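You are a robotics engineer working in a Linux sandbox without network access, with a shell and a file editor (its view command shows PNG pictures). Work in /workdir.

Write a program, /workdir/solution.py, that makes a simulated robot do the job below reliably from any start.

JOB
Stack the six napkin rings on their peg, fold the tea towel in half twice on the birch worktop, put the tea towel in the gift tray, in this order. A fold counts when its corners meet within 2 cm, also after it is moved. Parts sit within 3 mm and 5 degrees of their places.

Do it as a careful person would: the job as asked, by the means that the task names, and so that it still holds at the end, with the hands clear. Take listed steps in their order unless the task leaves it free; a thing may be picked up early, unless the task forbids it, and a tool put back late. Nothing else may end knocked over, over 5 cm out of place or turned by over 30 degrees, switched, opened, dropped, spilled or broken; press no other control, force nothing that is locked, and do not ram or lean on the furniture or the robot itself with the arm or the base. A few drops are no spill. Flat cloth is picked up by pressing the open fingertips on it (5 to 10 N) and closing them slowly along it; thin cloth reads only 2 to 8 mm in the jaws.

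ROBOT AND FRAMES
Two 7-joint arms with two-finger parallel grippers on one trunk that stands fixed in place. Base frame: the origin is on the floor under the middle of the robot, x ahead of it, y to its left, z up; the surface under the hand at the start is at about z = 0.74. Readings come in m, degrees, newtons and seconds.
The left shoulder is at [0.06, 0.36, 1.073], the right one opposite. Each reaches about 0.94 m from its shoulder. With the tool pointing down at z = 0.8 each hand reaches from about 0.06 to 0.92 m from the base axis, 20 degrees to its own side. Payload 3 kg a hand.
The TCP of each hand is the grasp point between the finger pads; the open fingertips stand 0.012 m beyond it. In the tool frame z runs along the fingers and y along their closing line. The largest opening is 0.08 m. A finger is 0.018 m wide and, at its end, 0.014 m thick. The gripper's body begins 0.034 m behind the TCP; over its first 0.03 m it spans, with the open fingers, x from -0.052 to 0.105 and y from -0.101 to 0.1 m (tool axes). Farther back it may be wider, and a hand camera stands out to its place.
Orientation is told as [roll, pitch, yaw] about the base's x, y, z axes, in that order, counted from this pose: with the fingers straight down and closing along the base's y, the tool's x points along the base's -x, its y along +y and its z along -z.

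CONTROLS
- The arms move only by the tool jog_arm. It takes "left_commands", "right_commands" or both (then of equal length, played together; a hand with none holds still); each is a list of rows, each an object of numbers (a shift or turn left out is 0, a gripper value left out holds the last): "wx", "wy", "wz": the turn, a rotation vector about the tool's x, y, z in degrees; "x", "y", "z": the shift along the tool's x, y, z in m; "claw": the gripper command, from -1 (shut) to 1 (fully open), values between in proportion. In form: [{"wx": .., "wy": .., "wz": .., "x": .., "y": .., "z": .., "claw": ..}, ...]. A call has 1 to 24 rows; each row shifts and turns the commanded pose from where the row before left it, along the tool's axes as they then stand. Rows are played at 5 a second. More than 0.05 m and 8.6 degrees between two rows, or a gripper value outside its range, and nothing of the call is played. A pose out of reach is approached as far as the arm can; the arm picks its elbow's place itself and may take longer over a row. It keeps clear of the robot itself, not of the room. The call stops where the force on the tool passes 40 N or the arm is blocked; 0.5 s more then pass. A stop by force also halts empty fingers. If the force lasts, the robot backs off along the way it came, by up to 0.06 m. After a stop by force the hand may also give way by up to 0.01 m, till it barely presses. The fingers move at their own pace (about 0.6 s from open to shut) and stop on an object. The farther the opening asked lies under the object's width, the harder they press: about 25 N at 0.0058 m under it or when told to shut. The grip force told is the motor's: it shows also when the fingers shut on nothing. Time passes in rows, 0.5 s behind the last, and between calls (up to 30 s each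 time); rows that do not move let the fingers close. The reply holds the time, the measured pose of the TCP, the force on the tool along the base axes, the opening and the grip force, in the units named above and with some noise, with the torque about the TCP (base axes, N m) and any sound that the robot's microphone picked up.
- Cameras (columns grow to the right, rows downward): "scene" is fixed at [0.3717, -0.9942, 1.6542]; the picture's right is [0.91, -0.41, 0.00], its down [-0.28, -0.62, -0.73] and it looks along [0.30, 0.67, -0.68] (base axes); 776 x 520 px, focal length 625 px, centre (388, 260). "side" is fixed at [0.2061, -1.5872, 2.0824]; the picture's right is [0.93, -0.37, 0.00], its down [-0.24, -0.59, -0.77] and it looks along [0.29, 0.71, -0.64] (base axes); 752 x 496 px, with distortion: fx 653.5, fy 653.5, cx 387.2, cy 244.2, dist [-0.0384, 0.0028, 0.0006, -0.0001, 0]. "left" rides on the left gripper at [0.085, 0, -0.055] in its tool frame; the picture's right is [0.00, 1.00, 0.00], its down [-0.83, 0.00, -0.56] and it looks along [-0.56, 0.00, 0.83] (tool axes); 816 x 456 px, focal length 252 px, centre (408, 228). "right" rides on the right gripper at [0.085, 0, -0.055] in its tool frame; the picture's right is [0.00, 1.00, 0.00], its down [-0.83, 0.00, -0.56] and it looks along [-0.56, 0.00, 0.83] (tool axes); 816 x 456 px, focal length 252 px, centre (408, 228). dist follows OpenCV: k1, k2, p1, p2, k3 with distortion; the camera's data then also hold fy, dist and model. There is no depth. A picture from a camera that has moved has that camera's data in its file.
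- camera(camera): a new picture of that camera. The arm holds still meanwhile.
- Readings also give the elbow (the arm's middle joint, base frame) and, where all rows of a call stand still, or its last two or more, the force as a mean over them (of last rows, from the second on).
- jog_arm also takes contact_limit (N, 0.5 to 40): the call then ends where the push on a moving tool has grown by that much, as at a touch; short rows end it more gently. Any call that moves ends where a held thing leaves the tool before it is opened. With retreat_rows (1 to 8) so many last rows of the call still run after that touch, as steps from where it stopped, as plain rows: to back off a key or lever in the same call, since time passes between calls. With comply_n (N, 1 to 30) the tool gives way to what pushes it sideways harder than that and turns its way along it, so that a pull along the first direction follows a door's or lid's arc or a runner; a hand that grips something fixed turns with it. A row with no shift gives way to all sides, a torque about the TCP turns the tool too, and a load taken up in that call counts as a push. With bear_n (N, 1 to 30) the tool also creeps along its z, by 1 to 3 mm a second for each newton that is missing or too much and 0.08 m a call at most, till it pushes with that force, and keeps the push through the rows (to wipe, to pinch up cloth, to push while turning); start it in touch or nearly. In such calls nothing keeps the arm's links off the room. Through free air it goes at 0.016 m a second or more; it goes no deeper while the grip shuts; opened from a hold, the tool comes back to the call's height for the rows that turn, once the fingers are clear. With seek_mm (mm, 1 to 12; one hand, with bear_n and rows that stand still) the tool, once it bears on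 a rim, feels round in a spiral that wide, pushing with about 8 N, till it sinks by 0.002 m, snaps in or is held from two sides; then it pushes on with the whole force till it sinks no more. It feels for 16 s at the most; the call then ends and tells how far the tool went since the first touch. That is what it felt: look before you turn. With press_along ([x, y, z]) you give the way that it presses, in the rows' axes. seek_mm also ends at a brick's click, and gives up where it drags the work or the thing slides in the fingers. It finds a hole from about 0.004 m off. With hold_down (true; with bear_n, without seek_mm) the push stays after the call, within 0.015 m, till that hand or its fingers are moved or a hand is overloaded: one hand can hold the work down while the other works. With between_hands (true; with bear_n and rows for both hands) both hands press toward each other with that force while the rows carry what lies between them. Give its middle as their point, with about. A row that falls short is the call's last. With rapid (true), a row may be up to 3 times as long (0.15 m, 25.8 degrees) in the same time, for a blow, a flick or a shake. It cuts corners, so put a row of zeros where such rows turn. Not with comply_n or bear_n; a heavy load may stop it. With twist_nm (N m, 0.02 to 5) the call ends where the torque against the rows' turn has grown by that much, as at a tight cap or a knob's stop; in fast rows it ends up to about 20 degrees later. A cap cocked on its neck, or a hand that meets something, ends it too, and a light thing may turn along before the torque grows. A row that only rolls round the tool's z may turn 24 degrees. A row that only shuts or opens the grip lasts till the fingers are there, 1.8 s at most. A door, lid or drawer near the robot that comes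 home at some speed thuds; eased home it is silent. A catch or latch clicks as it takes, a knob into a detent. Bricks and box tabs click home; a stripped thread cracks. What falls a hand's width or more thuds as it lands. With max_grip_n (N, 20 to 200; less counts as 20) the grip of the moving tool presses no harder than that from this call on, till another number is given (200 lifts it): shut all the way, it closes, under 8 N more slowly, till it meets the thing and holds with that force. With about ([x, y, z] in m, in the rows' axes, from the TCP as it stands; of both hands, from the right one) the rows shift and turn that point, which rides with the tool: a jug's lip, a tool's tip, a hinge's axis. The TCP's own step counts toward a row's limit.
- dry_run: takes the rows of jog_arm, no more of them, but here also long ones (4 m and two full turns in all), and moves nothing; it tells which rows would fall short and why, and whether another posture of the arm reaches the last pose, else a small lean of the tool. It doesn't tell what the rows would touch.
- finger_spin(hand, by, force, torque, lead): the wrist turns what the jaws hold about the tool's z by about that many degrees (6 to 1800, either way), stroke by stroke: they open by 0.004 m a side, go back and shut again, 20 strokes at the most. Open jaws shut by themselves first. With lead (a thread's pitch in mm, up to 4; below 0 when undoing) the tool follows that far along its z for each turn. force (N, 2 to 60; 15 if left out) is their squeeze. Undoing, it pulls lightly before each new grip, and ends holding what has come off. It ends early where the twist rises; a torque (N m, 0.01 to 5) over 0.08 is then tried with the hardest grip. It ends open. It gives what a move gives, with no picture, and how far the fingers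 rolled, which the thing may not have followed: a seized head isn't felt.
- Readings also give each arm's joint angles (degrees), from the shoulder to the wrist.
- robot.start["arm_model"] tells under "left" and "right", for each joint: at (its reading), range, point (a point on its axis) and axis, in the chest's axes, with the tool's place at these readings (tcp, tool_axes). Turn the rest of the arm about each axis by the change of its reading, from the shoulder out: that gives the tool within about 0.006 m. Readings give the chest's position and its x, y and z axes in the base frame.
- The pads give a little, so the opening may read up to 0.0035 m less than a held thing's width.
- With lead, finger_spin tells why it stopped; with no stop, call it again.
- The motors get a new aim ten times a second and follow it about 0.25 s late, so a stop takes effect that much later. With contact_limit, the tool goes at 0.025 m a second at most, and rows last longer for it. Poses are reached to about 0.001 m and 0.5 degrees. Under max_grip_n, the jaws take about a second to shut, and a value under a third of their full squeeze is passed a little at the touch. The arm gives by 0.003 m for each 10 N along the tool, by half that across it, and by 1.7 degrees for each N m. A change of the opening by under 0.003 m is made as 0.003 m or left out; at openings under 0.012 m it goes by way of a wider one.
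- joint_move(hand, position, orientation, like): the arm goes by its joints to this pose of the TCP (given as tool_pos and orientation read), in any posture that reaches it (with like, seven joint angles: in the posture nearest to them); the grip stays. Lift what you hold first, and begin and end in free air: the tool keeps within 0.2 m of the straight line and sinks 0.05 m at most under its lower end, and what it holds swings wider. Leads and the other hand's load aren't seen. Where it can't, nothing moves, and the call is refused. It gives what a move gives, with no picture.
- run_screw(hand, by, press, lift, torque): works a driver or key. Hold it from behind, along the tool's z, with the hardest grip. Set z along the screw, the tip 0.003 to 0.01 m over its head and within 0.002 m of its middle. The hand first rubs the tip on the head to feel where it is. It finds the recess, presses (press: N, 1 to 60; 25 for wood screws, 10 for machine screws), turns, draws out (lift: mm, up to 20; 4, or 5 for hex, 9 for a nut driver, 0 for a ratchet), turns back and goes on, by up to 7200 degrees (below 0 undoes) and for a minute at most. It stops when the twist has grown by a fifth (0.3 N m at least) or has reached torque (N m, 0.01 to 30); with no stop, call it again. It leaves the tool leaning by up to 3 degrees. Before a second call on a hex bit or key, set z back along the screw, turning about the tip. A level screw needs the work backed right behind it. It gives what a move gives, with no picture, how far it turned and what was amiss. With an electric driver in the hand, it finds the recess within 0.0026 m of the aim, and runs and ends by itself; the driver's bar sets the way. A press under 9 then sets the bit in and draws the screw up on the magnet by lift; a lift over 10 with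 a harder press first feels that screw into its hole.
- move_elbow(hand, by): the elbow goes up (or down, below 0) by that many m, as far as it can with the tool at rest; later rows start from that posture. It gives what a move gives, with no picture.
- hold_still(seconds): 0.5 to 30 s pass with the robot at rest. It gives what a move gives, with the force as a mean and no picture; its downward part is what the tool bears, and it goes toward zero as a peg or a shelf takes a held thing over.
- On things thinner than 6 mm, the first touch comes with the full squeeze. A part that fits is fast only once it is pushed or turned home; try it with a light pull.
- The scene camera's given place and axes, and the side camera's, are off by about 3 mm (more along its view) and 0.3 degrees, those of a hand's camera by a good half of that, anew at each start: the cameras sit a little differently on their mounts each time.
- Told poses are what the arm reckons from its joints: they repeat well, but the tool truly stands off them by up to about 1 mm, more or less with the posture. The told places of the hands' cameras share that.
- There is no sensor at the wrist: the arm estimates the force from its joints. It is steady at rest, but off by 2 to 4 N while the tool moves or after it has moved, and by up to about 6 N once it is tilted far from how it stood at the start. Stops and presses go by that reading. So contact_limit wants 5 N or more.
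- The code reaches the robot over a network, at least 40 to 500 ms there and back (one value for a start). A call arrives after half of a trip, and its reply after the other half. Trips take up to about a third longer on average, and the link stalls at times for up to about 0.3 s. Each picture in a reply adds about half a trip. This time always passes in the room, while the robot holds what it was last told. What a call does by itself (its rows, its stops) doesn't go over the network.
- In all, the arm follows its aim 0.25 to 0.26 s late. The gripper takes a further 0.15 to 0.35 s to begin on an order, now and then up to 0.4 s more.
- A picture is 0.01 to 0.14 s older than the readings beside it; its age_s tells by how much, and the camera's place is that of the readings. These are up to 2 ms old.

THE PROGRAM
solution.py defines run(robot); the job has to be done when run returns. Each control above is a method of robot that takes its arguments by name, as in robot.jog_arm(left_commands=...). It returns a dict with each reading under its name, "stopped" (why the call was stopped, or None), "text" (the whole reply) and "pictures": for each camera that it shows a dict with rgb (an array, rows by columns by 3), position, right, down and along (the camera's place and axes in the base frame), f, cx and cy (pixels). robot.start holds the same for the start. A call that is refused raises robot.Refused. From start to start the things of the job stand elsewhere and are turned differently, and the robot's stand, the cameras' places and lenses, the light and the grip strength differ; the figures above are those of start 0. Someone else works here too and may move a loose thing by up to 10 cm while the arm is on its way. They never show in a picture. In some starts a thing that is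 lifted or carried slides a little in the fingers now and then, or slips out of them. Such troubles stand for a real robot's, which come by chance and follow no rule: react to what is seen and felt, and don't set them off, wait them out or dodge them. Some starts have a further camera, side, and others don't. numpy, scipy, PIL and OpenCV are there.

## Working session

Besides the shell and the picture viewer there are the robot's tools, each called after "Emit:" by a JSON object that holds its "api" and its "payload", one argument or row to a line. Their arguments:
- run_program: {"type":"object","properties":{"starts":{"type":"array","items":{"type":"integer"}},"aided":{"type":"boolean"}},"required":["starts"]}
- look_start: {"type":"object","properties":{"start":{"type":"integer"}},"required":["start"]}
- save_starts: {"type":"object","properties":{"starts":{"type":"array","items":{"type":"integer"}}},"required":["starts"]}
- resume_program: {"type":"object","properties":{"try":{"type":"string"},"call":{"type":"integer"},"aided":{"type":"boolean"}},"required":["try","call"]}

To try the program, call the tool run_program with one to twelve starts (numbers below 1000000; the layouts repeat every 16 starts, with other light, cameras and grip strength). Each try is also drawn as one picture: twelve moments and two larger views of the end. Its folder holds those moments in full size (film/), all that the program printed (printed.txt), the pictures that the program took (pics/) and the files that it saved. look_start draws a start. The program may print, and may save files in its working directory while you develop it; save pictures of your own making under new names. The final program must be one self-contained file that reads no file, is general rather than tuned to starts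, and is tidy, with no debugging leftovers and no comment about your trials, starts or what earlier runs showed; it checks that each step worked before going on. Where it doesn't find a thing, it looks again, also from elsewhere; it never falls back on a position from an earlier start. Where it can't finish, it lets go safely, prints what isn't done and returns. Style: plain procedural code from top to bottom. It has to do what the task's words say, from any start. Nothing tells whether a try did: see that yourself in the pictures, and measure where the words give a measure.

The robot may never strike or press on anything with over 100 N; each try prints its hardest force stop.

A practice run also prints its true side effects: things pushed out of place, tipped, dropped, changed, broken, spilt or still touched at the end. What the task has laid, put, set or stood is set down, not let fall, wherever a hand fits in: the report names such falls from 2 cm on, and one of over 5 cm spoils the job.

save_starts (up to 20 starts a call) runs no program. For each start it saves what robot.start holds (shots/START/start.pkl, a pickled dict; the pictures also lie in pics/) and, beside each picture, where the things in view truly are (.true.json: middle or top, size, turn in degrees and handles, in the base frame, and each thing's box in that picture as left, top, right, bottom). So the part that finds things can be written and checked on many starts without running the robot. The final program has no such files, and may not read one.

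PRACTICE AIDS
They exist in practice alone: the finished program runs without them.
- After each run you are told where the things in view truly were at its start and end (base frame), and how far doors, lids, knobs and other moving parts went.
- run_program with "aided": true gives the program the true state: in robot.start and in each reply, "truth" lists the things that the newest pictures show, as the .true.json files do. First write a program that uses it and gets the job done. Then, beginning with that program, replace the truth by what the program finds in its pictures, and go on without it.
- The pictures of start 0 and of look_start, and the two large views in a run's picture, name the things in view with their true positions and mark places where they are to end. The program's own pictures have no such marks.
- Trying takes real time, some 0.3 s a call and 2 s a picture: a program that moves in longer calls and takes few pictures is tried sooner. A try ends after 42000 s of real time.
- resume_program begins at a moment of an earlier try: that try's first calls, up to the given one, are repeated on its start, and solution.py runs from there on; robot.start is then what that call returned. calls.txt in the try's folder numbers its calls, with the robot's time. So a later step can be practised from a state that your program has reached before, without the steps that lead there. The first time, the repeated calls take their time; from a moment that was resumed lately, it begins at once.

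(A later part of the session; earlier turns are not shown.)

```bash
cd /workdir; cat src/g_towel.py
```

```text
# ---------------------------------------------------------------- freeing the towel

def survey_worktop(cell):
    """Find the wall, the peg, its board and the tray; returns the towel."""
    views = look_down(cell, np.array([0.5, 0.14]))
    for place in ((0.6, 0.14), (0.7, 0.14), (0.58, 0.02)):
        views += look_down(cell, np.array(place))
        wall = worktop_edge(views[::2], 1)
        cell['peg'] = find_peg(views[-4::2], *RING_AREA, cell['stacked']) or cell['peg']
        cell['board'] = cell['peg'] and find_board(views, cell['peg'][0])
        if wall and cell['board'] is not None:
            break
    else:
        raise GiveUp('the peg on its board by the wall was not found')
    cell['wall'] = wall
    towel = find_cloth(views, cell['board'], TOWEL_SIZE, 0.0)
    see_tray(cell)
    return see_cloth(cell, towel['centre'] if towel else np.array(place), TOWEL_SIZE, 0.025)


def lift_peg(cell):
    """Raise the empty peg a few millimetres; returns the pose at which it was gripped, or None."""
    for _ in range(3):
        travel(cell, {'left': [at_height(over_peg(cell), LOOK_HEIGHT), over_peg(cell)]}, width=0.08)
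        if not check_peg(cell, look(cell, 'left')):
            continue
        foot, axis = cell['peg']
        grasp = pose(foot + (PEG_HEIGHT - 0.024) * axis)
        travel(cell, {'left': [backed_off(grasp, 0.045)]}, width=0.06)
        if move(cell, {'left': [grasp]}, step=0.01, contact_limit=8):
            set_opening(cell, ['left'], 0.0)
            if abs(opening(cell, 'left') - 2 * SHAFT_RADIUS) < 0.005:
                move(cell, {'left': [backed_off(grasp, 0.005)]}, step=0.003)
                return grasp
        set_opening(cell, ['left'], 0.06)
        rise(cell, ['left'], TRAVEL_HEIGHT)
    raise GiveUp('the peg cannot be lifted off the towel')


def set_peg_down(cell, grasp):
    move(cell, {'left': [backed_off(grasp, -0.002)]}, step=0.002, contact_limit=6)
    set_opening(cell, ['left'], 0.06)
    rise(cell, ['left'], TRAVEL_HEIGHT)


def under_peg(cell, towel):
    return inside(cell['peg'][0], rectangle_corners(towel['centre'], towel['yaw'], TOWEL_SIZE), FOOT_RADIUS + 0.012)


def free_towel(cell, towel):
    """Draw the towel lengthwise off the board, lifting the peg meanwhile if it stands on the towel."""
    for _ in range(4):
        tray_edge, board_edge = free_stretch(cell)
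        frame = turn2(towel['yaw'])
        right_edge = rectangle_corners(towel['centre'], towel['yaw'], TOWEL_SIZE)[:, 1].min()
        distance = min(towel['centre'][1] - (tray_edge + board_edge) / 2, right_edge - tray_edge - 0.01) / frame[1, 1]
        if distance < 0.02:
            return towel
        grasp = lift_peg(cell) if under_peg(cell, towel) and not cell['stacked'] else None
        start, end = ({'right': pose(with_height(towel['centre'] + frame @ [0, -0.19 - more], TOP), towel['yaw'] + 90)}
                      for more in (0.0, distance))
        drawn = slide(cell, towel, start, end)
        if grasp is not None:
            set_peg_down(cell, grasp)
        towel = see_cloth(cell, towel['centre'] - drawn * distance * frame[:, 1], TOWEL_SIZE, 0.025)
    raise GiveUp('the towel cannot be drawn off the board')


# ---------------------------------------------------------------- folding the towel

def work_line(cell):
    """The x along which the towel is folded: as near as the worktop's edge allows, so that both hands reach it."""
    return max(cell['near edge'] + 0.188, 0.535)


def square_towel(cell, towel):
    """Draw the towel by its near edge to where both hands reach all of it, turning it square; returns it as seen there."""
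    for _ in range(4):
        goal = np.array([work_line(cell), np.clip(np.mean(free_stretch(cell)), *(towel['centre'][1] + [-0.03, 0.03]))])
        if np.abs(towel['centre'] - goal).max() < 0.025 and abs(towel['yaw']) < 5:
            return towel if towel['miss'] < 0.005 else see_cloth(cell, towel['centre'], TOWEL_SIZE, 0.005)
        left_now = (towel['centre'] + turn2(towel['yaw']) @ [-0.14, 0])[1]
        left = np.clip(cell['peg'][0][1] - 0.15 - max(left_now, goal[1]), 0.09, 0.16)
        starts, ends = (abreast(with_height(centre + turn2(yaw) @ [-0.14, (left - 0.16) / 2], TOP), (left + 0.16) / 2, yaw, (0.0, 0.0))
                        for centre, yaw in ((towel['centre'], towel['yaw']), (goal, 0.0)))
        towel = see_cloth(cell, goal if slide(cell, towel, starts, ends) else towel['centre'], TOWEL_SIZE, 0.01)
    raise GiveUp('the towel cannot be laid square for folding')


def first_fold(cell, near):
    """Lift the towel by its middle line, so that its halves hang together, and lay it down again toward the right.

    The hands lean as the hems land, which keeps the upper half from coming out longer. Returns where the towel lies.
    """
    half_gap, yaws = 0.138, (90.0, 90.0)
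    for _ in range(3):
        towel = square_towel(cell, free_towel(cell, see_cloth(cell, near, TOWEL_SIZE, 0.025)))
        near, angle = towel['centre'] + turn2(towel['yaw']) @ [0, -0.001], towel['yaw'] - 90
        if take_pleat(cell, towel, abreast(with_height(near, TOP), half_gap, angle, yaws), 0.04, 7):
            break
    else:
        raise GiveUp('the towel cannot be picked up for the first fold')
    x, y = work_line(cell), min(free_stretch(cell)[1], cell['peg'][0][1] - 0.09, 0.21)
    lean, high = 45.0, TOP + 0.255
    lay = [(x, y - onward, TOP + height, -90, leaning, leaning) for onward, height, leaning in
           ((0.0, 0.24, lean), (0.095, 0.205, lean), (0.205, 0.12, 20), (0.265, 0.05, 0), (0.28, 0.027, 0))]
    carry(cell, [(*near, TOP + 0.014, angle, 0, 0), (*near, high, angle, 0, 0)], half_gap, yaws, 0.018)
    carry(cell, [(*near, high, angle, 0, 0), (x, y, high, -90, lean, lean), lay[0]], half_gap, yaws, 0.012)
    cell['now'] = cell['robot'].hold_still(seconds=1.5)
    carry(cell, lay, half_gap, yaws, 0.018)
    release_crease(cell, 0.02, (0.0, -0.03, 0.0))
    return np.array([x, y - 0.185])


def crease_spots(towel):
    """Where the left and the right hand take the once folded towel: midway between its ends, close to its sides."""
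    far, close = towel['corners'][2:]
    frame = turn2(np.degrees(np.arctan2(*(far - close)[::-1])))
    middle = (far + close) / 2 - frame[:, 1] * HALF_SIZE[1] / 2
    offsets = (towel['outline'] - middle) @ frame
    right, left = edges_at(offsets, 1, 0.0, 0.03) + [0.026, -0.03]
    return [middle + frame @ [edges_at(offsets, 0, side, 0.012).mean() - short, side]
            for side, short in ((left, 0.005), (right, 0.0015))]


def second_fold(cell, near):
    """The same across the first fold, laid down away from the robot. Returns where the towel lies.

    The hand at the first crease leans, which keeps the upper half from landing askew.
    """
    yaws = (-90.0, 90.0)
    for _ in range(3):
        towel = see_cloth(cell, near, HALF_SIZE, 0.012)
        if towel['miss'] > 0.03:
            raise GiveUp('the halves of the towel do not meet after the first fold')
        left, right = crease_spots(towel)
        near, half_gap = (left + right) / 2, np.linalg.norm(left - right) / 2
        angle = np.degrees(np.arctan2(*(left - right)[::-1])) - 90
        if take_pleat(cell, towel, abreast(with_height(near, TOP), half_gap, angle, yaws), 0.08, 10):
            break
    else:
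        raise GiveUp('the towel cannot be picked up for the second fold')
    x, y, lean = work_line(cell) - 0.125, near[1], -50.0
    lay = [(x + onward, y, TOP + height, 0, 0, leaning) for onward, height, leaning in
           ((0.0, 0.185, lean), (0.12, 0.14, lean), (0.23, 0.06, 0), (0.27, 0.025, 0))]
    carry(cell, [(*near, TOP + 0.014, angle, 0, 0), (*near, TOP + 0.185, angle, 0, 0), lay[0]], half_gap, yaws, 0.014)
    cell['now'] = cell['robot'].hold_still(seconds=1.0)
    carry(cell, lay, half_gap, yaws, 0.016)
    release_crease(cell, 0.035, (0.035, 0.0, 0.005))
    return np.array([x + 0.2, y])


# ---------------------------------------------------------------- putting the towel in the tray

def see_packet(cell, near, heading):
    """The folded towel as the right hand sees it; its yaw points from its hems to its last crease."""
    rise(cell, ['right'], TRAVEL_HEIGHT)
    for shift in ((-0.09, 0.0), (-0.12, 0.05), (-0.05, -0.06)):
        travel(cell, {'right': [pose((*(near + shift), LOOK_HEIGHT - 0.03))]}, width=0.08)
        views = [look(cell, 'right')]
        packet = find_cloth(views, cell['board'], PACKET_SIZE, heading)
        if packet and np.linalg.norm(packet['centre'] - near) < 0.08:
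            return dict(packet, view=views[0])
        near = packet['centre'] if packet else near
    raise GiveUp('the folded towel was not found')


def slide_packet(cell, packet, centre, yaw, ahead=0.0):
    """Slide the folded towel to a place, pressing it that far left of its middle; returns it as seen afterwards."""
    start, end = ({'right': pose(with_height(middle + turn2(angle) @ [0, ahead], TOP), angle + 90 * bool(ahead))}
                  for middle, angle in ((packet['centre'], packet['yaw']), (centre, yaw)))
    if slide(cell, packet, start, end):
        return see_packet(cell, centre, yaw)
    return see_packet(cell, packet['centre'], packet['yaw'])


def lift_over_wall(cell, packet):
    """Draw the folded towel into the tray by a pleat along its first crease; returns it as seen afterwards.

    The finger nearer the hems stays put while the pleat is gathered, and pushes them back as it is smoothed out,
    which keeps the layers from shifting.
    """
    frame = turn2(packet['yaw'])
    crease = edges_at((packet['outline'] - packet['centre']) @ frame, 1, 0.0, 0.03)[0]
    spot = pose(with_height(packet['centre'] + frame @ [0, crease + 0.058], TOP), packet['yaw'])
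    if not take_pleat(cell, packet, {'right': spot}, 0.08, 12, 1):
        return see_packet(cell, packet['centre'], packet['yaw'])
    centre, yaw = cell['tray']
    across = (spot[:2] - centre) @ turn2(yaw)[:, 0]
    path = [pose(with_height(centre + turn2(yaw) @ [across, along], TOP + height), yaw)
            for along, height in ((0.15, 0.085), (-0.061, 0.085), (-0.091, 0.05))]
    if draw(cell, {'right': [at_height(hand_pose(cell, 'right'), TOP + 0.06), *path]}, step=0.012):
        press(cell, {'right': path[-1]}, 8)
        smooth_out(cell, ['right'], 0.08, 8, -1)
    return see_packet(cell, hand_pose(cell, 'right')[:2] + [0, 0.055], yaw)


def in_tray_axes(cell, points):
    centre, yaw = cell['tray']
    return (points - centre) @ turn2(yaw)


def hems_at_corners(cell, packet):
    """In the tray's axes, beside the towel's four corners: its near side, its uppermost hem and its outermost hem.

    The uppermost hem is told by its stripes.
    """
    centre, yaw = cell['tray']
    outline = in_tray_axes(cell, packet['outline'])
    middle = in_tray_axes(cell, packet['centre'])
    near = middle[0] + edges_at(outline - middle, 0, outline[:, 1].max() - middle[1] - 0.055, 0.015)[0]
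    outermost = middle[1] + edges_at(outline - middle, 1, near + 0.025 - middle[0], 0.01)[1]
    strip = plane_grid((near + 0.015, outermost - 0.075), (near + 0.055, outermost - 0.01), 0.001, 0.0)[..., :2]
    red = from_above([packet['view']], with_height(centre + strip @ turn2(yaw).T, TOP + 0.01), lambda view: view['red'], 0.0)
    stripes = strip[0, ndimage.gaussian_filter1d(np.median(red, axis=0), 7).argmax(), 1]
    return near, stripes + STRIPE_INSET, outermost


def stroke_left(cell, packet, spot, distance, **touch):
    """Stroke the towel in the tray toward the left wall, from a spot in the tray's axes; returns it as seen afterwards."""
    centre, yaw = cell['tray']
    start, end = ({'right': pose(with_height(centre + turn2(yaw) @ [spot[0], spot[1] + more], TOP), yaw + 90)}
                  for more in (0.0, distance))
    slide(cell, packet, start, end, **touch)
    return see_packet(cell, packet['centre'], yaw)


def lies_in_tray(cell, packet):
    """Whether all of the towel is seen within the tray's rim, allowing for the height of its crease."""
    return (np.abs(in_tray_axes(cell, packet['outline'])) < TRAY_INSIDE + [0.008, 0.014]).all()


def put_in_tray(cell, packet):
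    """Slide the folded towel square before the tray's left wall and take it over; returns it as seen inside."""
    travel(cell, {'left': [pose((0.55, 0.3, LOOK_HEIGHT))]})
    for _ in range(9):
        see_tray(cell)
        centre, yaw = cell['tray']
        before = centre + turn2(yaw) @ [0, 0.29]
        across, along = in_tray_axes(cell, packet['centre'])
        hems = in_tray_axes(cell, packet['outline'])[:, 1].max()
        if along > TRAY_INSIDE[1]:
            if np.linalg.norm(packet['centre'] - before) > 0.02 or abs(packet['yaw'] - yaw) > 4:
                packet = slide_packet(cell, packet, before, yaw, 0.07 * (along < 0.215))
            else:
                packet = lift_over_wall(cell, packet)
        elif hems < TRAY_INSIDE[1] - 0.012:
            packet = stroke_left(cell, packet, (across, hems - 0.055), TRAY_INSIDE[1] - 0.003 - hems)
        elif lies_in_tray(cell, packet):
            return packet
        else:
            packet = slide_packet(cell, packet, centre, yaw, -0.07 * (along > 0.035))
    raise GiveUp('the towel cannot be brought wholly inside the tray')


def even_hems(cell, packet):
    """Stroke the upper layers at the corners up to the tray's wall, which stops the lower ones where they stick out."""
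    near, uppermost, outermost = hems_at_corners(cell, packet)
    for _ in range(2):
        if outermost - uppermost < 0.008:
            break
        packet = stroke_left(cell, packet, (near + 0.035, uppermost - 0.024), TRAY_INSIDE[1] + 0.002 - uppermost,
                             width=0.0, force=2.5, step=0.005)
        see_tray(cell)
        near, uppermost, outermost = hems_at_corners(cell, packet)
    if abs(outermost - uppermost) > 0.018 or not lies_in_tray(cell, packet):
        raise GiveUp('the towel does not lie in the tray with its corners together')
```

```bash
cd /workdir; ls runs/066_start1513/pics | grep png | tail -32 | tr '\n' ' '; cat src/f_cloth.py; cat exp/r0.py exp/s0.py; cat build.sh; cat src/z_run.py
```

```text
216_right.png 218_left.png 219_right.png 234_left.png 235_right.png 238_right.png 240_right.png 249_right.png 251_right.png 253_right.png 269_right.png 271_right.png 273_right.png 282_right.png 284_right.png 286_right.png 294_right.png 297_right.png 299_right.png 307_right.png 309_right.png 311_right.png 320_right.png 322_right.png 324_right.png 332_right.png 335_right.png 337_right.png 345_right.png 347_right.png 349_right.png 358_right.png # ---------------------------------------------------------------- seeing and handling cloth

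LOOK_HEIGHT, HOVER_HEIGHT, CLEAR_HEIGHT, TOUCH_HEIGHT = 1.08, TOP + 0.12, TOP + 0.05, TOP + 0.018
HALF_SIZE, PACKET_SIZE = TOWEL_SIZE * [1, 0.5], TOWEL_SIZE * 0.5


def abreast(middle, half_gap, angle, yaws, leans=(0.0, 0.0)):
    """Poses of both hands either side of a point; at angle zero the left hand is on the left, and they lean toward x."""
    ahead, aside = turn2(angle).T
    return {hand: pose(middle + side * half_gap * with_height(aside, 0.0), angle + yaw, lean * ahead)
            for hand, side, yaw, lean in zip(HANDS, (1, -1), yaws, leans)}


def look_down(cell, centre):
    """Views from both hands, side by side over a place."""
    rise(cell, HANDS, TRAVEL_HEIGHT)
    straighten(cell)
    middle = with_height(np.clip(centre - [0.085, 0], [0.42, -0.12], [0.66, 0.14]), LOOK_HEIGHT)
    goal = abreast(middle, 0.15, 0.0, (0.0, 0.0))
    parted = {hand: at_height(hand_pose(cell, hand), LOOK_HEIGHT) for hand in HANDS}
    gap = max(0.3 - (parted['left'][1] - parted['right'][1]), 0.0)
    parted['left'][1] += gap / 2
    parted['right'][1] -= gap / 2
    travel(cell, {hand: [parted[hand], goal[hand]] for hand in HANDS}, width=0.08)
    return [look(cell, hand) for hand in HANDS]


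def see_cloth(cell, near, size, tolerance, heading=0.0):
    """The towel, expected at that size near a place; looks from elsewhere if its corners do not fit the size."""
    found = []
    for shift in ((0.0, 0.0), (0.0, 0.03), (-0.04, -0.04), (0.04, 0.0)):
        cloth = find_cloth(look_down(cell, near + shift), cell['board'], size, heading)
        if cloth is None:
            continue
        if cloth['miss'] < tolerance and np.linalg.norm(cloth['centre'] - near) < 0.08:
            return cloth
        found.append(cloth)
        near = cloth['centre']
    if not found:
        raise GiveUp('the towel was not found lying flat at %d x %d cm' % tuple(100 * size))
    return min(found, key=lambda cloth: cloth['miss'])


def see_tray(cell):
    rise(cell, ['right'], TRAVEL_HEIGHT)
    views = []
    for place in ((0.45, -0.38), (0.55, -0.45), (0.42, -0.25)):
        travel(cell, {'right': [pose((*place, LOOK_HEIGHT))]}, width=0.08)
        views.append(look(cell, 'right'))
        cell['tray'] = find_tray(views)
        if cell['tray']:
            return
    raise GiveUp('the gift tray was not found')


def free_stretch(cell):
    """The y of the tray's left edge and of the board's right edge, between which the worktop is free."""
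    return rectangle_corners(*cell['tray'], TRAY_SIZE)[:, 1].max(), cell['board'][:, 1].min()


def hover(cell, places, width, cloth):
    """Bring hands from high up to just above their places; returns whether the cloth still lies as it was seen."""
    paths = {}
    for hand, place in places.items():
        now = hand_pose(cell, hand)
        paths[hand] = [np.array([place[0], now[1], now[2] - 0.04, *place[3:]]), at_height(place, HOVER_HEIGHT)]
    travel(cell, paths, width=width)
    return bare_share([look(cell, hand) for hand in places], cloth['corners']) < 0.04


def press(cell, places, force):
    """Set the fingertips on the cloth and bear on it; returns whether they got down to it."""
    travel(cell, {hand: [at_height(place, CLEAR_HEIGHT)] for hand, place in places.items()}, step=0.03)
    move(cell, {hand: [at_height(place, TOUCH_HEIGHT)] for hand, place in places.items()}, step=0.01, contact_limit=12)
    play(cell, {hand: [{}] * 6 for hand in places}, bear_n=force)
    return all(hand_pose(cell, hand)[2] < TOP + 0.026 for hand in places)


def slide(cell, cloth, starts, ends, width=0.08, force=5, step=0.01):
    """Draw the cloth along under the fingertips; returns whether it was there to be drawn."""
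    there = hover(cell, starts, width, cloth) and press(cell, starts, force)
    if there:
        move(cell, {hand: [at_height(end, hand_pose(cell, hand)[2])] for hand, end in ends.items()}, step=step, bear_n=force)
    rise(cell, ends, HOVER_HEIGHT)
    return there


def holds_cloth(cell, hands):
    return all(0.001 < opening(cell, hand) < 0.014 for hand in hands)


def pinch(cell, hands, force, drift):
    """Close the fingers slowly along the cloth; a drift of 1 or -1 keeps one of them on its spot."""
    for _ in range(4):
        rows = []
        for gap in np.arange(max(opening(cell, hand) for hand in hands) - 0.006, 0.007 if drift else 0.011, -0.006):
            rows += [{'y': 0.003 * drift}] * abs(drift) + [{'claw': claw_for(gap)}]
        if not play(cell, {hand: rows + [{'claw': -1.0}, {}] for hand in hands}, bear_n=force):
            break
    return holds_cloth(cell, hands)


def smooth_out(cell, hands, width, force, drift):
    """Undo a pinch: open the fingers slowly along the cloth."""
    rows = [{}] * 5
    for gap in np.arange(width, 0.012, -0.008)[::-1]:
        rows += [{'y': -0.004 * drift}] * abs(drift) + [{'claw': claw_for(gap)}]
    play(cell, {hand: rows for hand in hands}, bear_n=force)


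def take_pleat(cell, cloth, places, width, force, drift=0):
    """Gather a pleat in each hand; if that fails, smooth it out again and return False."""
    if not (hover(cell, places, width, cloth) and press(cell, places, force)):
        return False
    if pinch(cell, places, force, drift):
        return True
    smooth_out(cell, places, width, 6, drift)
    return False


def draw(cell, paths, step=0.04):
    """Move hands that hold the towel through their poses, going on after a stop; returns whether they still hold it."""
    for _ in range(3):
        if move(cell, paths, step=step) or not holds_cloth(cell, paths):
            return holds_cloth(cell, paths)
        hand, path = next(iter(paths.items()))
        reached = np.linalg.norm(np.array(path)[:, :3] - hand_pose(cell, hand)[:3], axis=1).argmin()
        paths = {hand: path[reached:] for hand, path in paths.items()}
    raise GiveUp('the towel cannot be carried to its place (%s)' % cell['now']['stopped'])


def carry(cell, stations, half_gap, yaws, step):
    """Move both hands as if joined by a bar, through stations (x, y, z, angle, left lean, right lean)."""
    stations = np.array(stations, float)
    way = []
    for begin, end in zip(stations[:-1], stations[1:]):
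        length = np.linalg.norm((end - begin) * [1, 1, 1, np.radians(1.5 * half_gap), 0.002, 0.002])
        way += [abreast(one[:3], half_gap, one[3], yaws, one[4:]) for one in np.linspace(begin, end, int(length / step) + 2)[1:]]
    if not draw(cell, {hand: [poses[hand] for poses in way] for hand in HANDS}):
        raise GiveUp('the towel slipped out of the fingers')


def release_crease(cell, width, onward):
    """Open the fingers and take them off the crease in the direction of laying."""
    set_opening(cell, HANDS, width)
    beyond = {hand: hand_pose(cell, hand) + pose(onward) for hand in HANDS}
    move(cell, {hand: [place, at_height(place, TOP + 0.06)] for hand, place in beyond.items()}, step=0.012)


def new_cell(robot, wall=.58, near=.3):
    return {'robot': robot, 'now': robot.start, 'mount': {'left': [], 'right': []}, 'wall': wall, 'near edge': near,
            'board': rectangle_corners(np.array([.5, .45]), 0, BOARD_SIZE), 'tray': None, 'peg': (np.array([.6, .35, BOARD_TOP]), UP), 'stacked': 6, 'rings': []}
def resumed(f, **k):
    global _run
    def g(robot):
        try: f(new_cell(robot, **k))
        except GiveUp as e: say('GiveUp:', e)
    _run = g
def _f(cell):
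    travel(cell, {'right': [pose((0.48, -0.48, LOOK_HEIGHT))]})
    stack_rings(cell); say('stacked all'); snap(cell)
def _cell(robot):
    return {'robot': robot, 'now': robot.start, 'mount': {'left': [], 'right': []}, 'wall': .59, 'near edge': None, 'missed': [],
            'board': rectangle_corners(np.array([.453, .355]), 0, BOARD_SIZE), 'tray': None, 'peg': None, 'stacked': 5, 'rings': []}
wrap('lay_ring_flat', lambda r, cell, held: (snap(cell), say('laid', [(t['centre'], t['tilt']) for t in truth('napkin ring') if t['centre'][2] < .77])))
wrap('find_standing_rings', lambda r, *a: say('standing', [ring_txt(g) for g in r]))
def _run(robot):
    cell = _cell(robot)
    try: _f(cell)
    except GiveUp as e: say('GiveUp:', e); let_go(cell)
#!/bin/sh
cd /workdir
cat src/[a-z]_*.py > solution.py
if [ "$1" != final ]; then cat src/dbg.py >> solution.py; fi
if [ -n "$2" ]; then cat $2 >> solution.py; fi
python3 -c "import ast;ast.parse(open('solution.py').read())"; wc -l solution.py
# ---------------------------------------------------------------- the job

def let_go(cell):
    """Set down whatever the hands hold, open them and draw them up."""
    holding = [hand for hand in HANDS if 0.001 < opening(cell, hand) < 0.05 and cell['now'][hand + '_grip_force'] > 5]
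    if holding:
        move(cell, {hand: [at_height(hand_pose(cell, hand), TOP + 0.022)] for hand in holding}, contact_limit=6)
        set_opening(cell, holding, 0.06)
    for hand in HANDS:
        now = hand_pose(cell, hand)
        move(cell, {hand: [at_height(now, max(now[2], TRAVEL_HEIGHT))]}, step=0.02)


def run(robot):
    cell = {'robot': robot, 'now': robot.start, 'mount': {'left': [], 'right': []},
            'wall': np.inf, 'near edge': None, 'board': None, 'tray': None, 'peg': None, 'stacked': 0, 'rings': [], 'missed': []}
    to_do = ['stacking the rings', 'folding the towel', 'putting the towel in the tray']
    try:
        travel(cell, {'right': [pose((0.5, -0.2, LOOK_HEIGHT))]})
        free_towel(cell, survey_worktop(cell))

        travel(cell, {'right': [pose((0.48, -0.48, LOOK_HEIGHT))]})
        stack_rings(cell)
        to_do.pop(0)

        towel = survey_worktop(cell)
        packet = see_cloth(cell, second_fold(cell, first_fold(cell, towel['centre'])), PACKET_SIZE, 0.025)
        if packet['miss'] > 0.04:
            raise GiveUp('the corners of the towel do not meet after the second fold')
        to_do.pop(0)

        even_hems(cell, put_in_tray(cell, packet))
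        print('Done: the rings are on the peg and the folded towel lies in the tray.')
    except (GiveUp, robot.Refused) as trouble:
        let_go(cell)
        print('Not done: %s, because %s.' % (', '.join(to_do), trouble))
```

```bash
cd /workdir; python3 -c "
from PIL import Image
fs=['253','269','273','282','286','299','335','358']
ims=[Image.open(f'runs/066_start1513/pics/{f}_right.png').crop((208,40,658,400)) for f in fs]
W,H=ims[0].size
o=Image.new('RGB',(W*4,H*2))
for i,im in enumerate(ims): o.paste(im,((i%4)*W,(i//4)*H))
o.save('view/m1513.png')
"; cat tools/data.py | head -60; cat src/dbg.py
```

```text
import sys,pickle,glob,json; sys.path.insert(0,'tools'); sys.path.insert(0,'.')
import numpy as np, cv2, v as V
from PIL import Image
import importlib.util,types
S=types.ModuleType('S'); exec(''.join(open(f).read() for f in sorted(glob.glob('/workdir/src/[a-z]_*.py'))),S.__dict__)
np.set_printoptions(suppress=True,precision=4,linewidth=200)
def views(run):
    """list of (call number, hand, view, truth, reading)"""
    L=pickle.load(open(f'runs/{run}/log.pkl','rb')); files=[f for f in sorted(glob.glob(f'runs/{run}/pics/*.png'),key=lambda f:int(f.split('/')[-1].split('_')[0])) if not f.split('/')[-1].startswith('000')]
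    cams=[l for l in L if l[1]=='camera']; files=files[len(files)-len(cams):]
    out=[]; last=None; mount={'left':[],'right':[]}; k=0
    for n,name,kw,r in L:
        if 'left_tool_pos' in r: last=r
        if name=='camera':
            f=files[k]; k+=1; h=kw['camera']
            if h not in mount: continue
            p=V.load(f); p['file']=f
            class R:
                def camera(self,camera): return {'pictures':{camera:p}}
            out.append((n,h,S.look({'robot':R(),'now':last,'mount':mount},h),r.get('truth'),last))
    return out
def sheet(ims,cols,out):
    h=max(i.shape[0] for i in ims); w=max(i.shape[1] for i in ims); M=np.zeros((h*((len(ims)+cols-1)//cols),w*cols,3),np.uint8)
    for i,im in enumerate(ims): M[i//cols*h:i//cols*h+im.shape[0],i%cols*w:i%cols*w+im.shape[1]]=im
    Image.fromarray(M).save(out)
def draw(view,c,a,circ,size=380,span=.07,txt=''):
    o,d=S.outline(view,c,a,circ); px=S.project(view,c+o); m=px.mean(0); k=size/(span*view['f']/((c-view['position'])@view['along']))
    M=np.array([[k,0,size/2-k*m[0]],[0,k,size/2-k*m[1]]])
    im=cv2.warpAffine(view['rgb'],M,(size,size),flags=cv2.INTER_CUBIC)
    for u in px: cv2.circle(im,tuple(int(round(x)) for x in M@[*u,1]),1,(0,255,0),-1)
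    cv2.putText(im,txt,(4,14),0,.45,(0,0,255),1)
    return im


# ======== debug layer (development only)
import pickle, time, traceback
DBG = {'log': [], 'truth': None, 'n': 0}
np.set_printoptions(suppress=True, precision=4, linewidth=200)
ARM_MODEL = {'left': {'at': [3.51, -34.53, 2.92, 143.18, 1.75, 71.34, 5.39], 'range': [[-164.0, 164.0], [-99.0, 99.0], [-164.0, 164.0], [6.0, 174.0], [-164.0, 164.0], [-33.0, 179.0], [-209.0, 119.0]], 'point': [[0.06, 0.36, 0.0], [0.06, 0.36, 0.0], [-0.1188, 0.371, 0.2603], [-0.0513, 0.3626, 0.307], [0.3369, 0.3237, 0.2622], [0.3369, 0.3237, 0.2622], [0.4245, 0.3154, 0.1552]], 'axis': [[0.0, 0.0, -1.0], [0.0613, 0.9981, 0.0], [0.5658, -0.0347, -0.8238], [0.1031, 0.9943, 0.0289], [-0.9432, 0.0885, 0.3202], [0.0934, 0.9956, -0.0001], [0.0003, 0.0001, 1.0]], 'slides': [False, False, False, False, False, False, False], 'tcp': [0.4245, 0.3154, 0.0552], 'tool_axes': [[-1.0, -0.0005, 0.0003], [-0.0005, 1.0, -0.0001], [-0.0003, -0.0001, -1.0]]}}
class Proxy:
    def __init__(self, robot):
        self.r = robot; self.start = dict(robot.start); self.Refused = robot.Refused
        if 'arm_model' not in self.start: self.start['arm_model'] = ARM_MODEL; self.start.setdefault('chest position', [0, 0, 1.073])
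        DBG['truth'] = robot.start.get('truth'); DBG['last'] = robot.start
    def __getattr__(self, name):
        f = getattr(self.r, name)
        def g(**kw):
            r = f(**kw); DBG['n'] += 1
            if r.get('truth'): DBG['truth'] = r['truth']
            if 'left_tool_pos' in r: DBG['last'] = r
            DBG['log'].append((DBG['n'], name, {k: v for k, v in kw.items() if 'commands' not in k}, {k: v for k, v in r.items() if k not in ('pictures',)}))
            if r.get('stopped'): say('STOP', name, {k: v for k, v in kw.items() if 'commands' not in k}, r['stopped'], r.get('left_tool_pos'), r.get('left_force'), r.get('right_tool_pos'), r.get('right_force'))
            if name in ('joint_move', 'move_elbow'): say(name, r['left_joint angles'], r['left_elbow'])
            if 'leant' in r.get('text', ''): say('LEANT', [l for l in r['text'].splitlines() if 'leant' in l])
            if 'sound' in r.get('text', ''): say('SOUND', [l for l in r['text'].splitlines() if 'sound' in l])
            return r
        return g
def say(*a):
    with open('dbg.txt', 'a') as f: print('[%d t=%.0f]' % (DBG['n'], DBG['last']['t']), *a, file=f)
def truth(name): return [t for t in (DBG['truth'] or []) if t['name'] == name]
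def wrap(name, after=None, before=None):
    f = globals().get(name)
    if f is None: return
    def g(*a, **k):
        if before: before(*a, **k)
        r = f(*a, **k)
        if after: after(r, *a, **k)
        return r
    globals()[name] = g
def mm(v): return np.round(np.asarray(v) * 1000, 1).tolist()
def ring_txt(ring):
    T = truth('napkin ring'); s = '%s tilt %.0f q%.2f' % (np.round(ring[0], 3), angle_between(ring[1], UP), ring[2] if len(ring) > 2 else 0)
    if T:
        t = min(T, key=lambda t: np.linalg.norm(ring[0] - t['centre'])); s += ' err %s true tilt %s' % (mm(ring[0] - t['centre']), t['tilt'])
    return s
def peg_txt(peg):
    if peg is None: return 'None'
    T = truth('wooden peg'); s = '%s tilt %.1f' % (np.round(peg[0], 4), angle_between(peg[1], UP))
    if T: s += ' err %s true tilt %s' % (mm(peg[0] + peg[1] * .0695 - T[0]['centre']), T[0]['tilt'])
    return s
def _survey(r, cell):
    say('survey', len(cell['ring views']), 'views; edges', cell['near edge'], cell['wall'], 'stacked', cell['stacked'], 'peg', peg_txt(cell['peg']), 'mount', [mm(e) for e in cell['mount']['left'][-2:]])
    for g in cell['rings']: say('    ', ring_txt(g))
wrap('survey_rings', _survey)
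wrap('choose_grasp', lambda r, cell, ring, like=None: say('grasp', ring_txt(ring), '->', np.round(r, 3), np.round(foresee(cell, [entry_for(r), r]), 3)))
wrap('pick_ring', lambda r, cell, ring: say('picked', None if r is None else (mm(r[0]), np.round(r[1], 2)), 'w', opening(cell, 'left'), 'elbow', cell['now']['left_elbow']))
def _inhand(r, cell, held):
    now = hand_pose(cell, 'left'); A = axes_of(now)
    say('in hand', None if r[1] is None else (mm(r[1][0]), np.round(r[1][1], 2), ring_txt((now[:3] + A @ r[1][0], A @ r[1][1]))))
wrap('look_in_hand', _inhand)
wrap('fit_peg', lambda r, views, foot, axis, stacked, reach: DBG.__setitem__('pegq', r[2]) or (reach < .0025 and say('   low peg', peg_txt(r), 'q%.2f' % r[2])))
wrap('check_peg', lambda r, cell, view: say('peg', r, peg_txt(cell['peg']), 'q%.2f' % DBG['pegq']))
wrap('count_stacked', lambda r, view, peg: say('count', r))
def tw_txt():
    t = truth('tea towel')
    if not t: return 'no truth'
    t = t[0]; C = np.array(t['own_corners']); D = [round(1000*np.linalg.norm(C[i]-C[j])) for i, j in ((0,1),(2,3),(0,3),(1,2),(0,2),(1,3))]
    return '%s top %s d %s' % (np.round(C*1000).astype(int).tolist(), t['top_z'], D)
import os
START = int(os.getcwd().split('start')[-1].split('_')[0]) if 'start' in os.getcwd() else 0
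def aided(): return DBG['truth'] is not None
def snap(cell, cam='scene'): cell['robot'].camera(camera=cam)
def true_corners(cell, cam='scene'):
    if not aided(): return None
    if cam: snap(cell, cam)
    t = truth('tea towel')
    return np.array(t[0]['own_corners']) if t else None
def ints(v): return np.round(np.asarray(v) * 1000).astype(int).tolist()
def stage(cell, tag):
    C = true_corners(cell)
    if C is None: return say(tag, 'w', mm([opening(cell, h) for h in HANDS]))
    L, R = hand_pose(cell, 'left')[:3], hand_pose(cell, 'right')[:3]; u = unit((L - R)[:2]); v = np.array([u[1], -u[0]])
    say(tag, 'across', ints((C[:, :2] - L[:2]) @ v), 'along', ints((C[:, :2] - L[:2]) @ u), 'z', ints(C[:, 2] - .74), 'w', mm([opening(cell, h) for h in HANDS]))
def rel(cell, tag, heading, cam='scene'):
    C = true_corners(cell, cam)
    if C is None: return
    q = (C[:, :2] - C[:, :2].mean(0)) @ turn2(heading)
    say('REL', tag, 'long', ints(-q[:, 0]), 'side', ints(q[:, 1]), 'max', round(1000 * max(np.linalg.norm(a - b) for a in C for b in C)), 'top', round(truth('tea towel')[0]['top_z'] * 1000 - 740))
def cloth_txt(r): return '%s yaw %.1f miss %.0f' % (ints(r['centre']), r['yaw'], 1000 * r['miss'])
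wrap('see_cloth', lambda r, cell, near, size, *a: say('see', ints(size), cloth_txt(r), ints(r['corners']), 'true', tw_txt()))
wrap('see_packet', lambda r, cell, near, heading: say('packet', cloth_txt(r), 'near', ints(near), round(heading)))
wrap('see_tray', lambda r, cell: say('tray', ints(cell['tray'][0]), cell['tray'][1], [(t['top'], t['yaw']) for t in truth('gift tray') if 'top' in t]))
wrap('survey_worktop', lambda r, cell: say('worktop board', ints(cell['board'].mean(0)), 'peg', peg_txt(cell['peg'])))
wrap('bare_share', lambda r, views, corners: say('bare %.3f' % r))
wrap('lift_peg', lambda r, cell: say('peg lifted', opening(cell, 'left'), cell['now']['left_force']))
wrap('press', lambda r, cell, places, force: r or say('PRESS failed', [hand_pose(cell, h) for h in places]))
wrap('move', lambda r, cell, paths, **k: r or say('SHORT', {h: np.round(p[-1] - hand_pose(cell, h), 3).tolist() for h, p in paths.items()}, k, cell['now']['left_joint angles']))
def _pinch(r, cell, hands, force, drift):
    if len(hands) == 2:
        stage(cell, 'pinch%d' % (1 + (force > 8)))
        if force > 8 and aided(): snap(cell, 'left')
    else: say('grip', r, mm(opening(cell, 'right'))); rel(cell, 'gripped', cell['tray'][1], 'right')
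wrap('pinch', _pinch)
def _fold1(r, cell, near):
    C = true_corners(cell)
    if C is not None: say('PAIR c0-c3', ints(C[0, :2] - C[3, :2]), 'c1-c2', ints(C[1, :2] - C[2, :2]))
wrap('first_fold', _fold1)
wrap('second_fold', lambda r, cell, near: rel(cell, 'free', 0))
def in_tray(cell, tag, cam=None):
    rel(cell, tag, cell['tray'][1], cam); C = true_corners(cell, None); T = truth('gift tray')
    if C is not None and T: say('IN', tag, 'y', ints((C[:, :2] - T[0].get('top', T[0].get('centre'))[:2]) @ turn2(T[0]['yaw'] + 90)[:, 1]), 'z', ints(C[:, 2] - TOP), 'tray', ints(T[0].get('top', T[0].get('centre'))[:2]), T[0]['yaw'])
wrap('even_hems', lambda r, cell, packet: in_tray(cell, 'end'))
wrap('slide_packet', None, lambda cell, packet, centre, yaw, ahead: say('SLIDE', ints(centre - packet['centre']), round(yaw - packet['yaw']), ahead))
wrap('lift_over_wall', lambda r, cell, packet: say('OUT', ints(np.abs((r['outline'] - cell['tray'][0]) @ turn2(cell['tray'][1])).max(0))), lambda cell, packet: in_tray(cell, 'before'))
wrap('hems_at_corners', lambda r, cell, packet: (say('HEMS', ints(r), ints(in_tray_axes(cell, packet['outline']).min(0)), ints(in_tray_axes(cell, packet['outline']).max(0))), in_tray(cell, 'hems')))
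wrap('stroke_left', None, lambda cell, packet, spot, distance, **k: say('STROKE', ints(spot), ints(distance), len(k)))
wrap('smooth_out', lambda r, cell, hands, *a: len(hands) == 1 and in_tray(cell, 'smoothed', 'right'), lambda cell, hands, *a: len(hands) == 1 and (say('W', mm(opening(cell, 'right'))), in_tray(cell, 'in', 'right')))

_run = run
def run(robot):
    t0 = time.time(); DBG['last'] = robot.start
    try: _run(Proxy(robot))
    except Exception:
        say(traceback.format_exc()); print("crashed")
    finally:
        say('end, real time', time.time() - t0); pickle.dump(DBG['log'], open('log.pkl', 'wb'))
```

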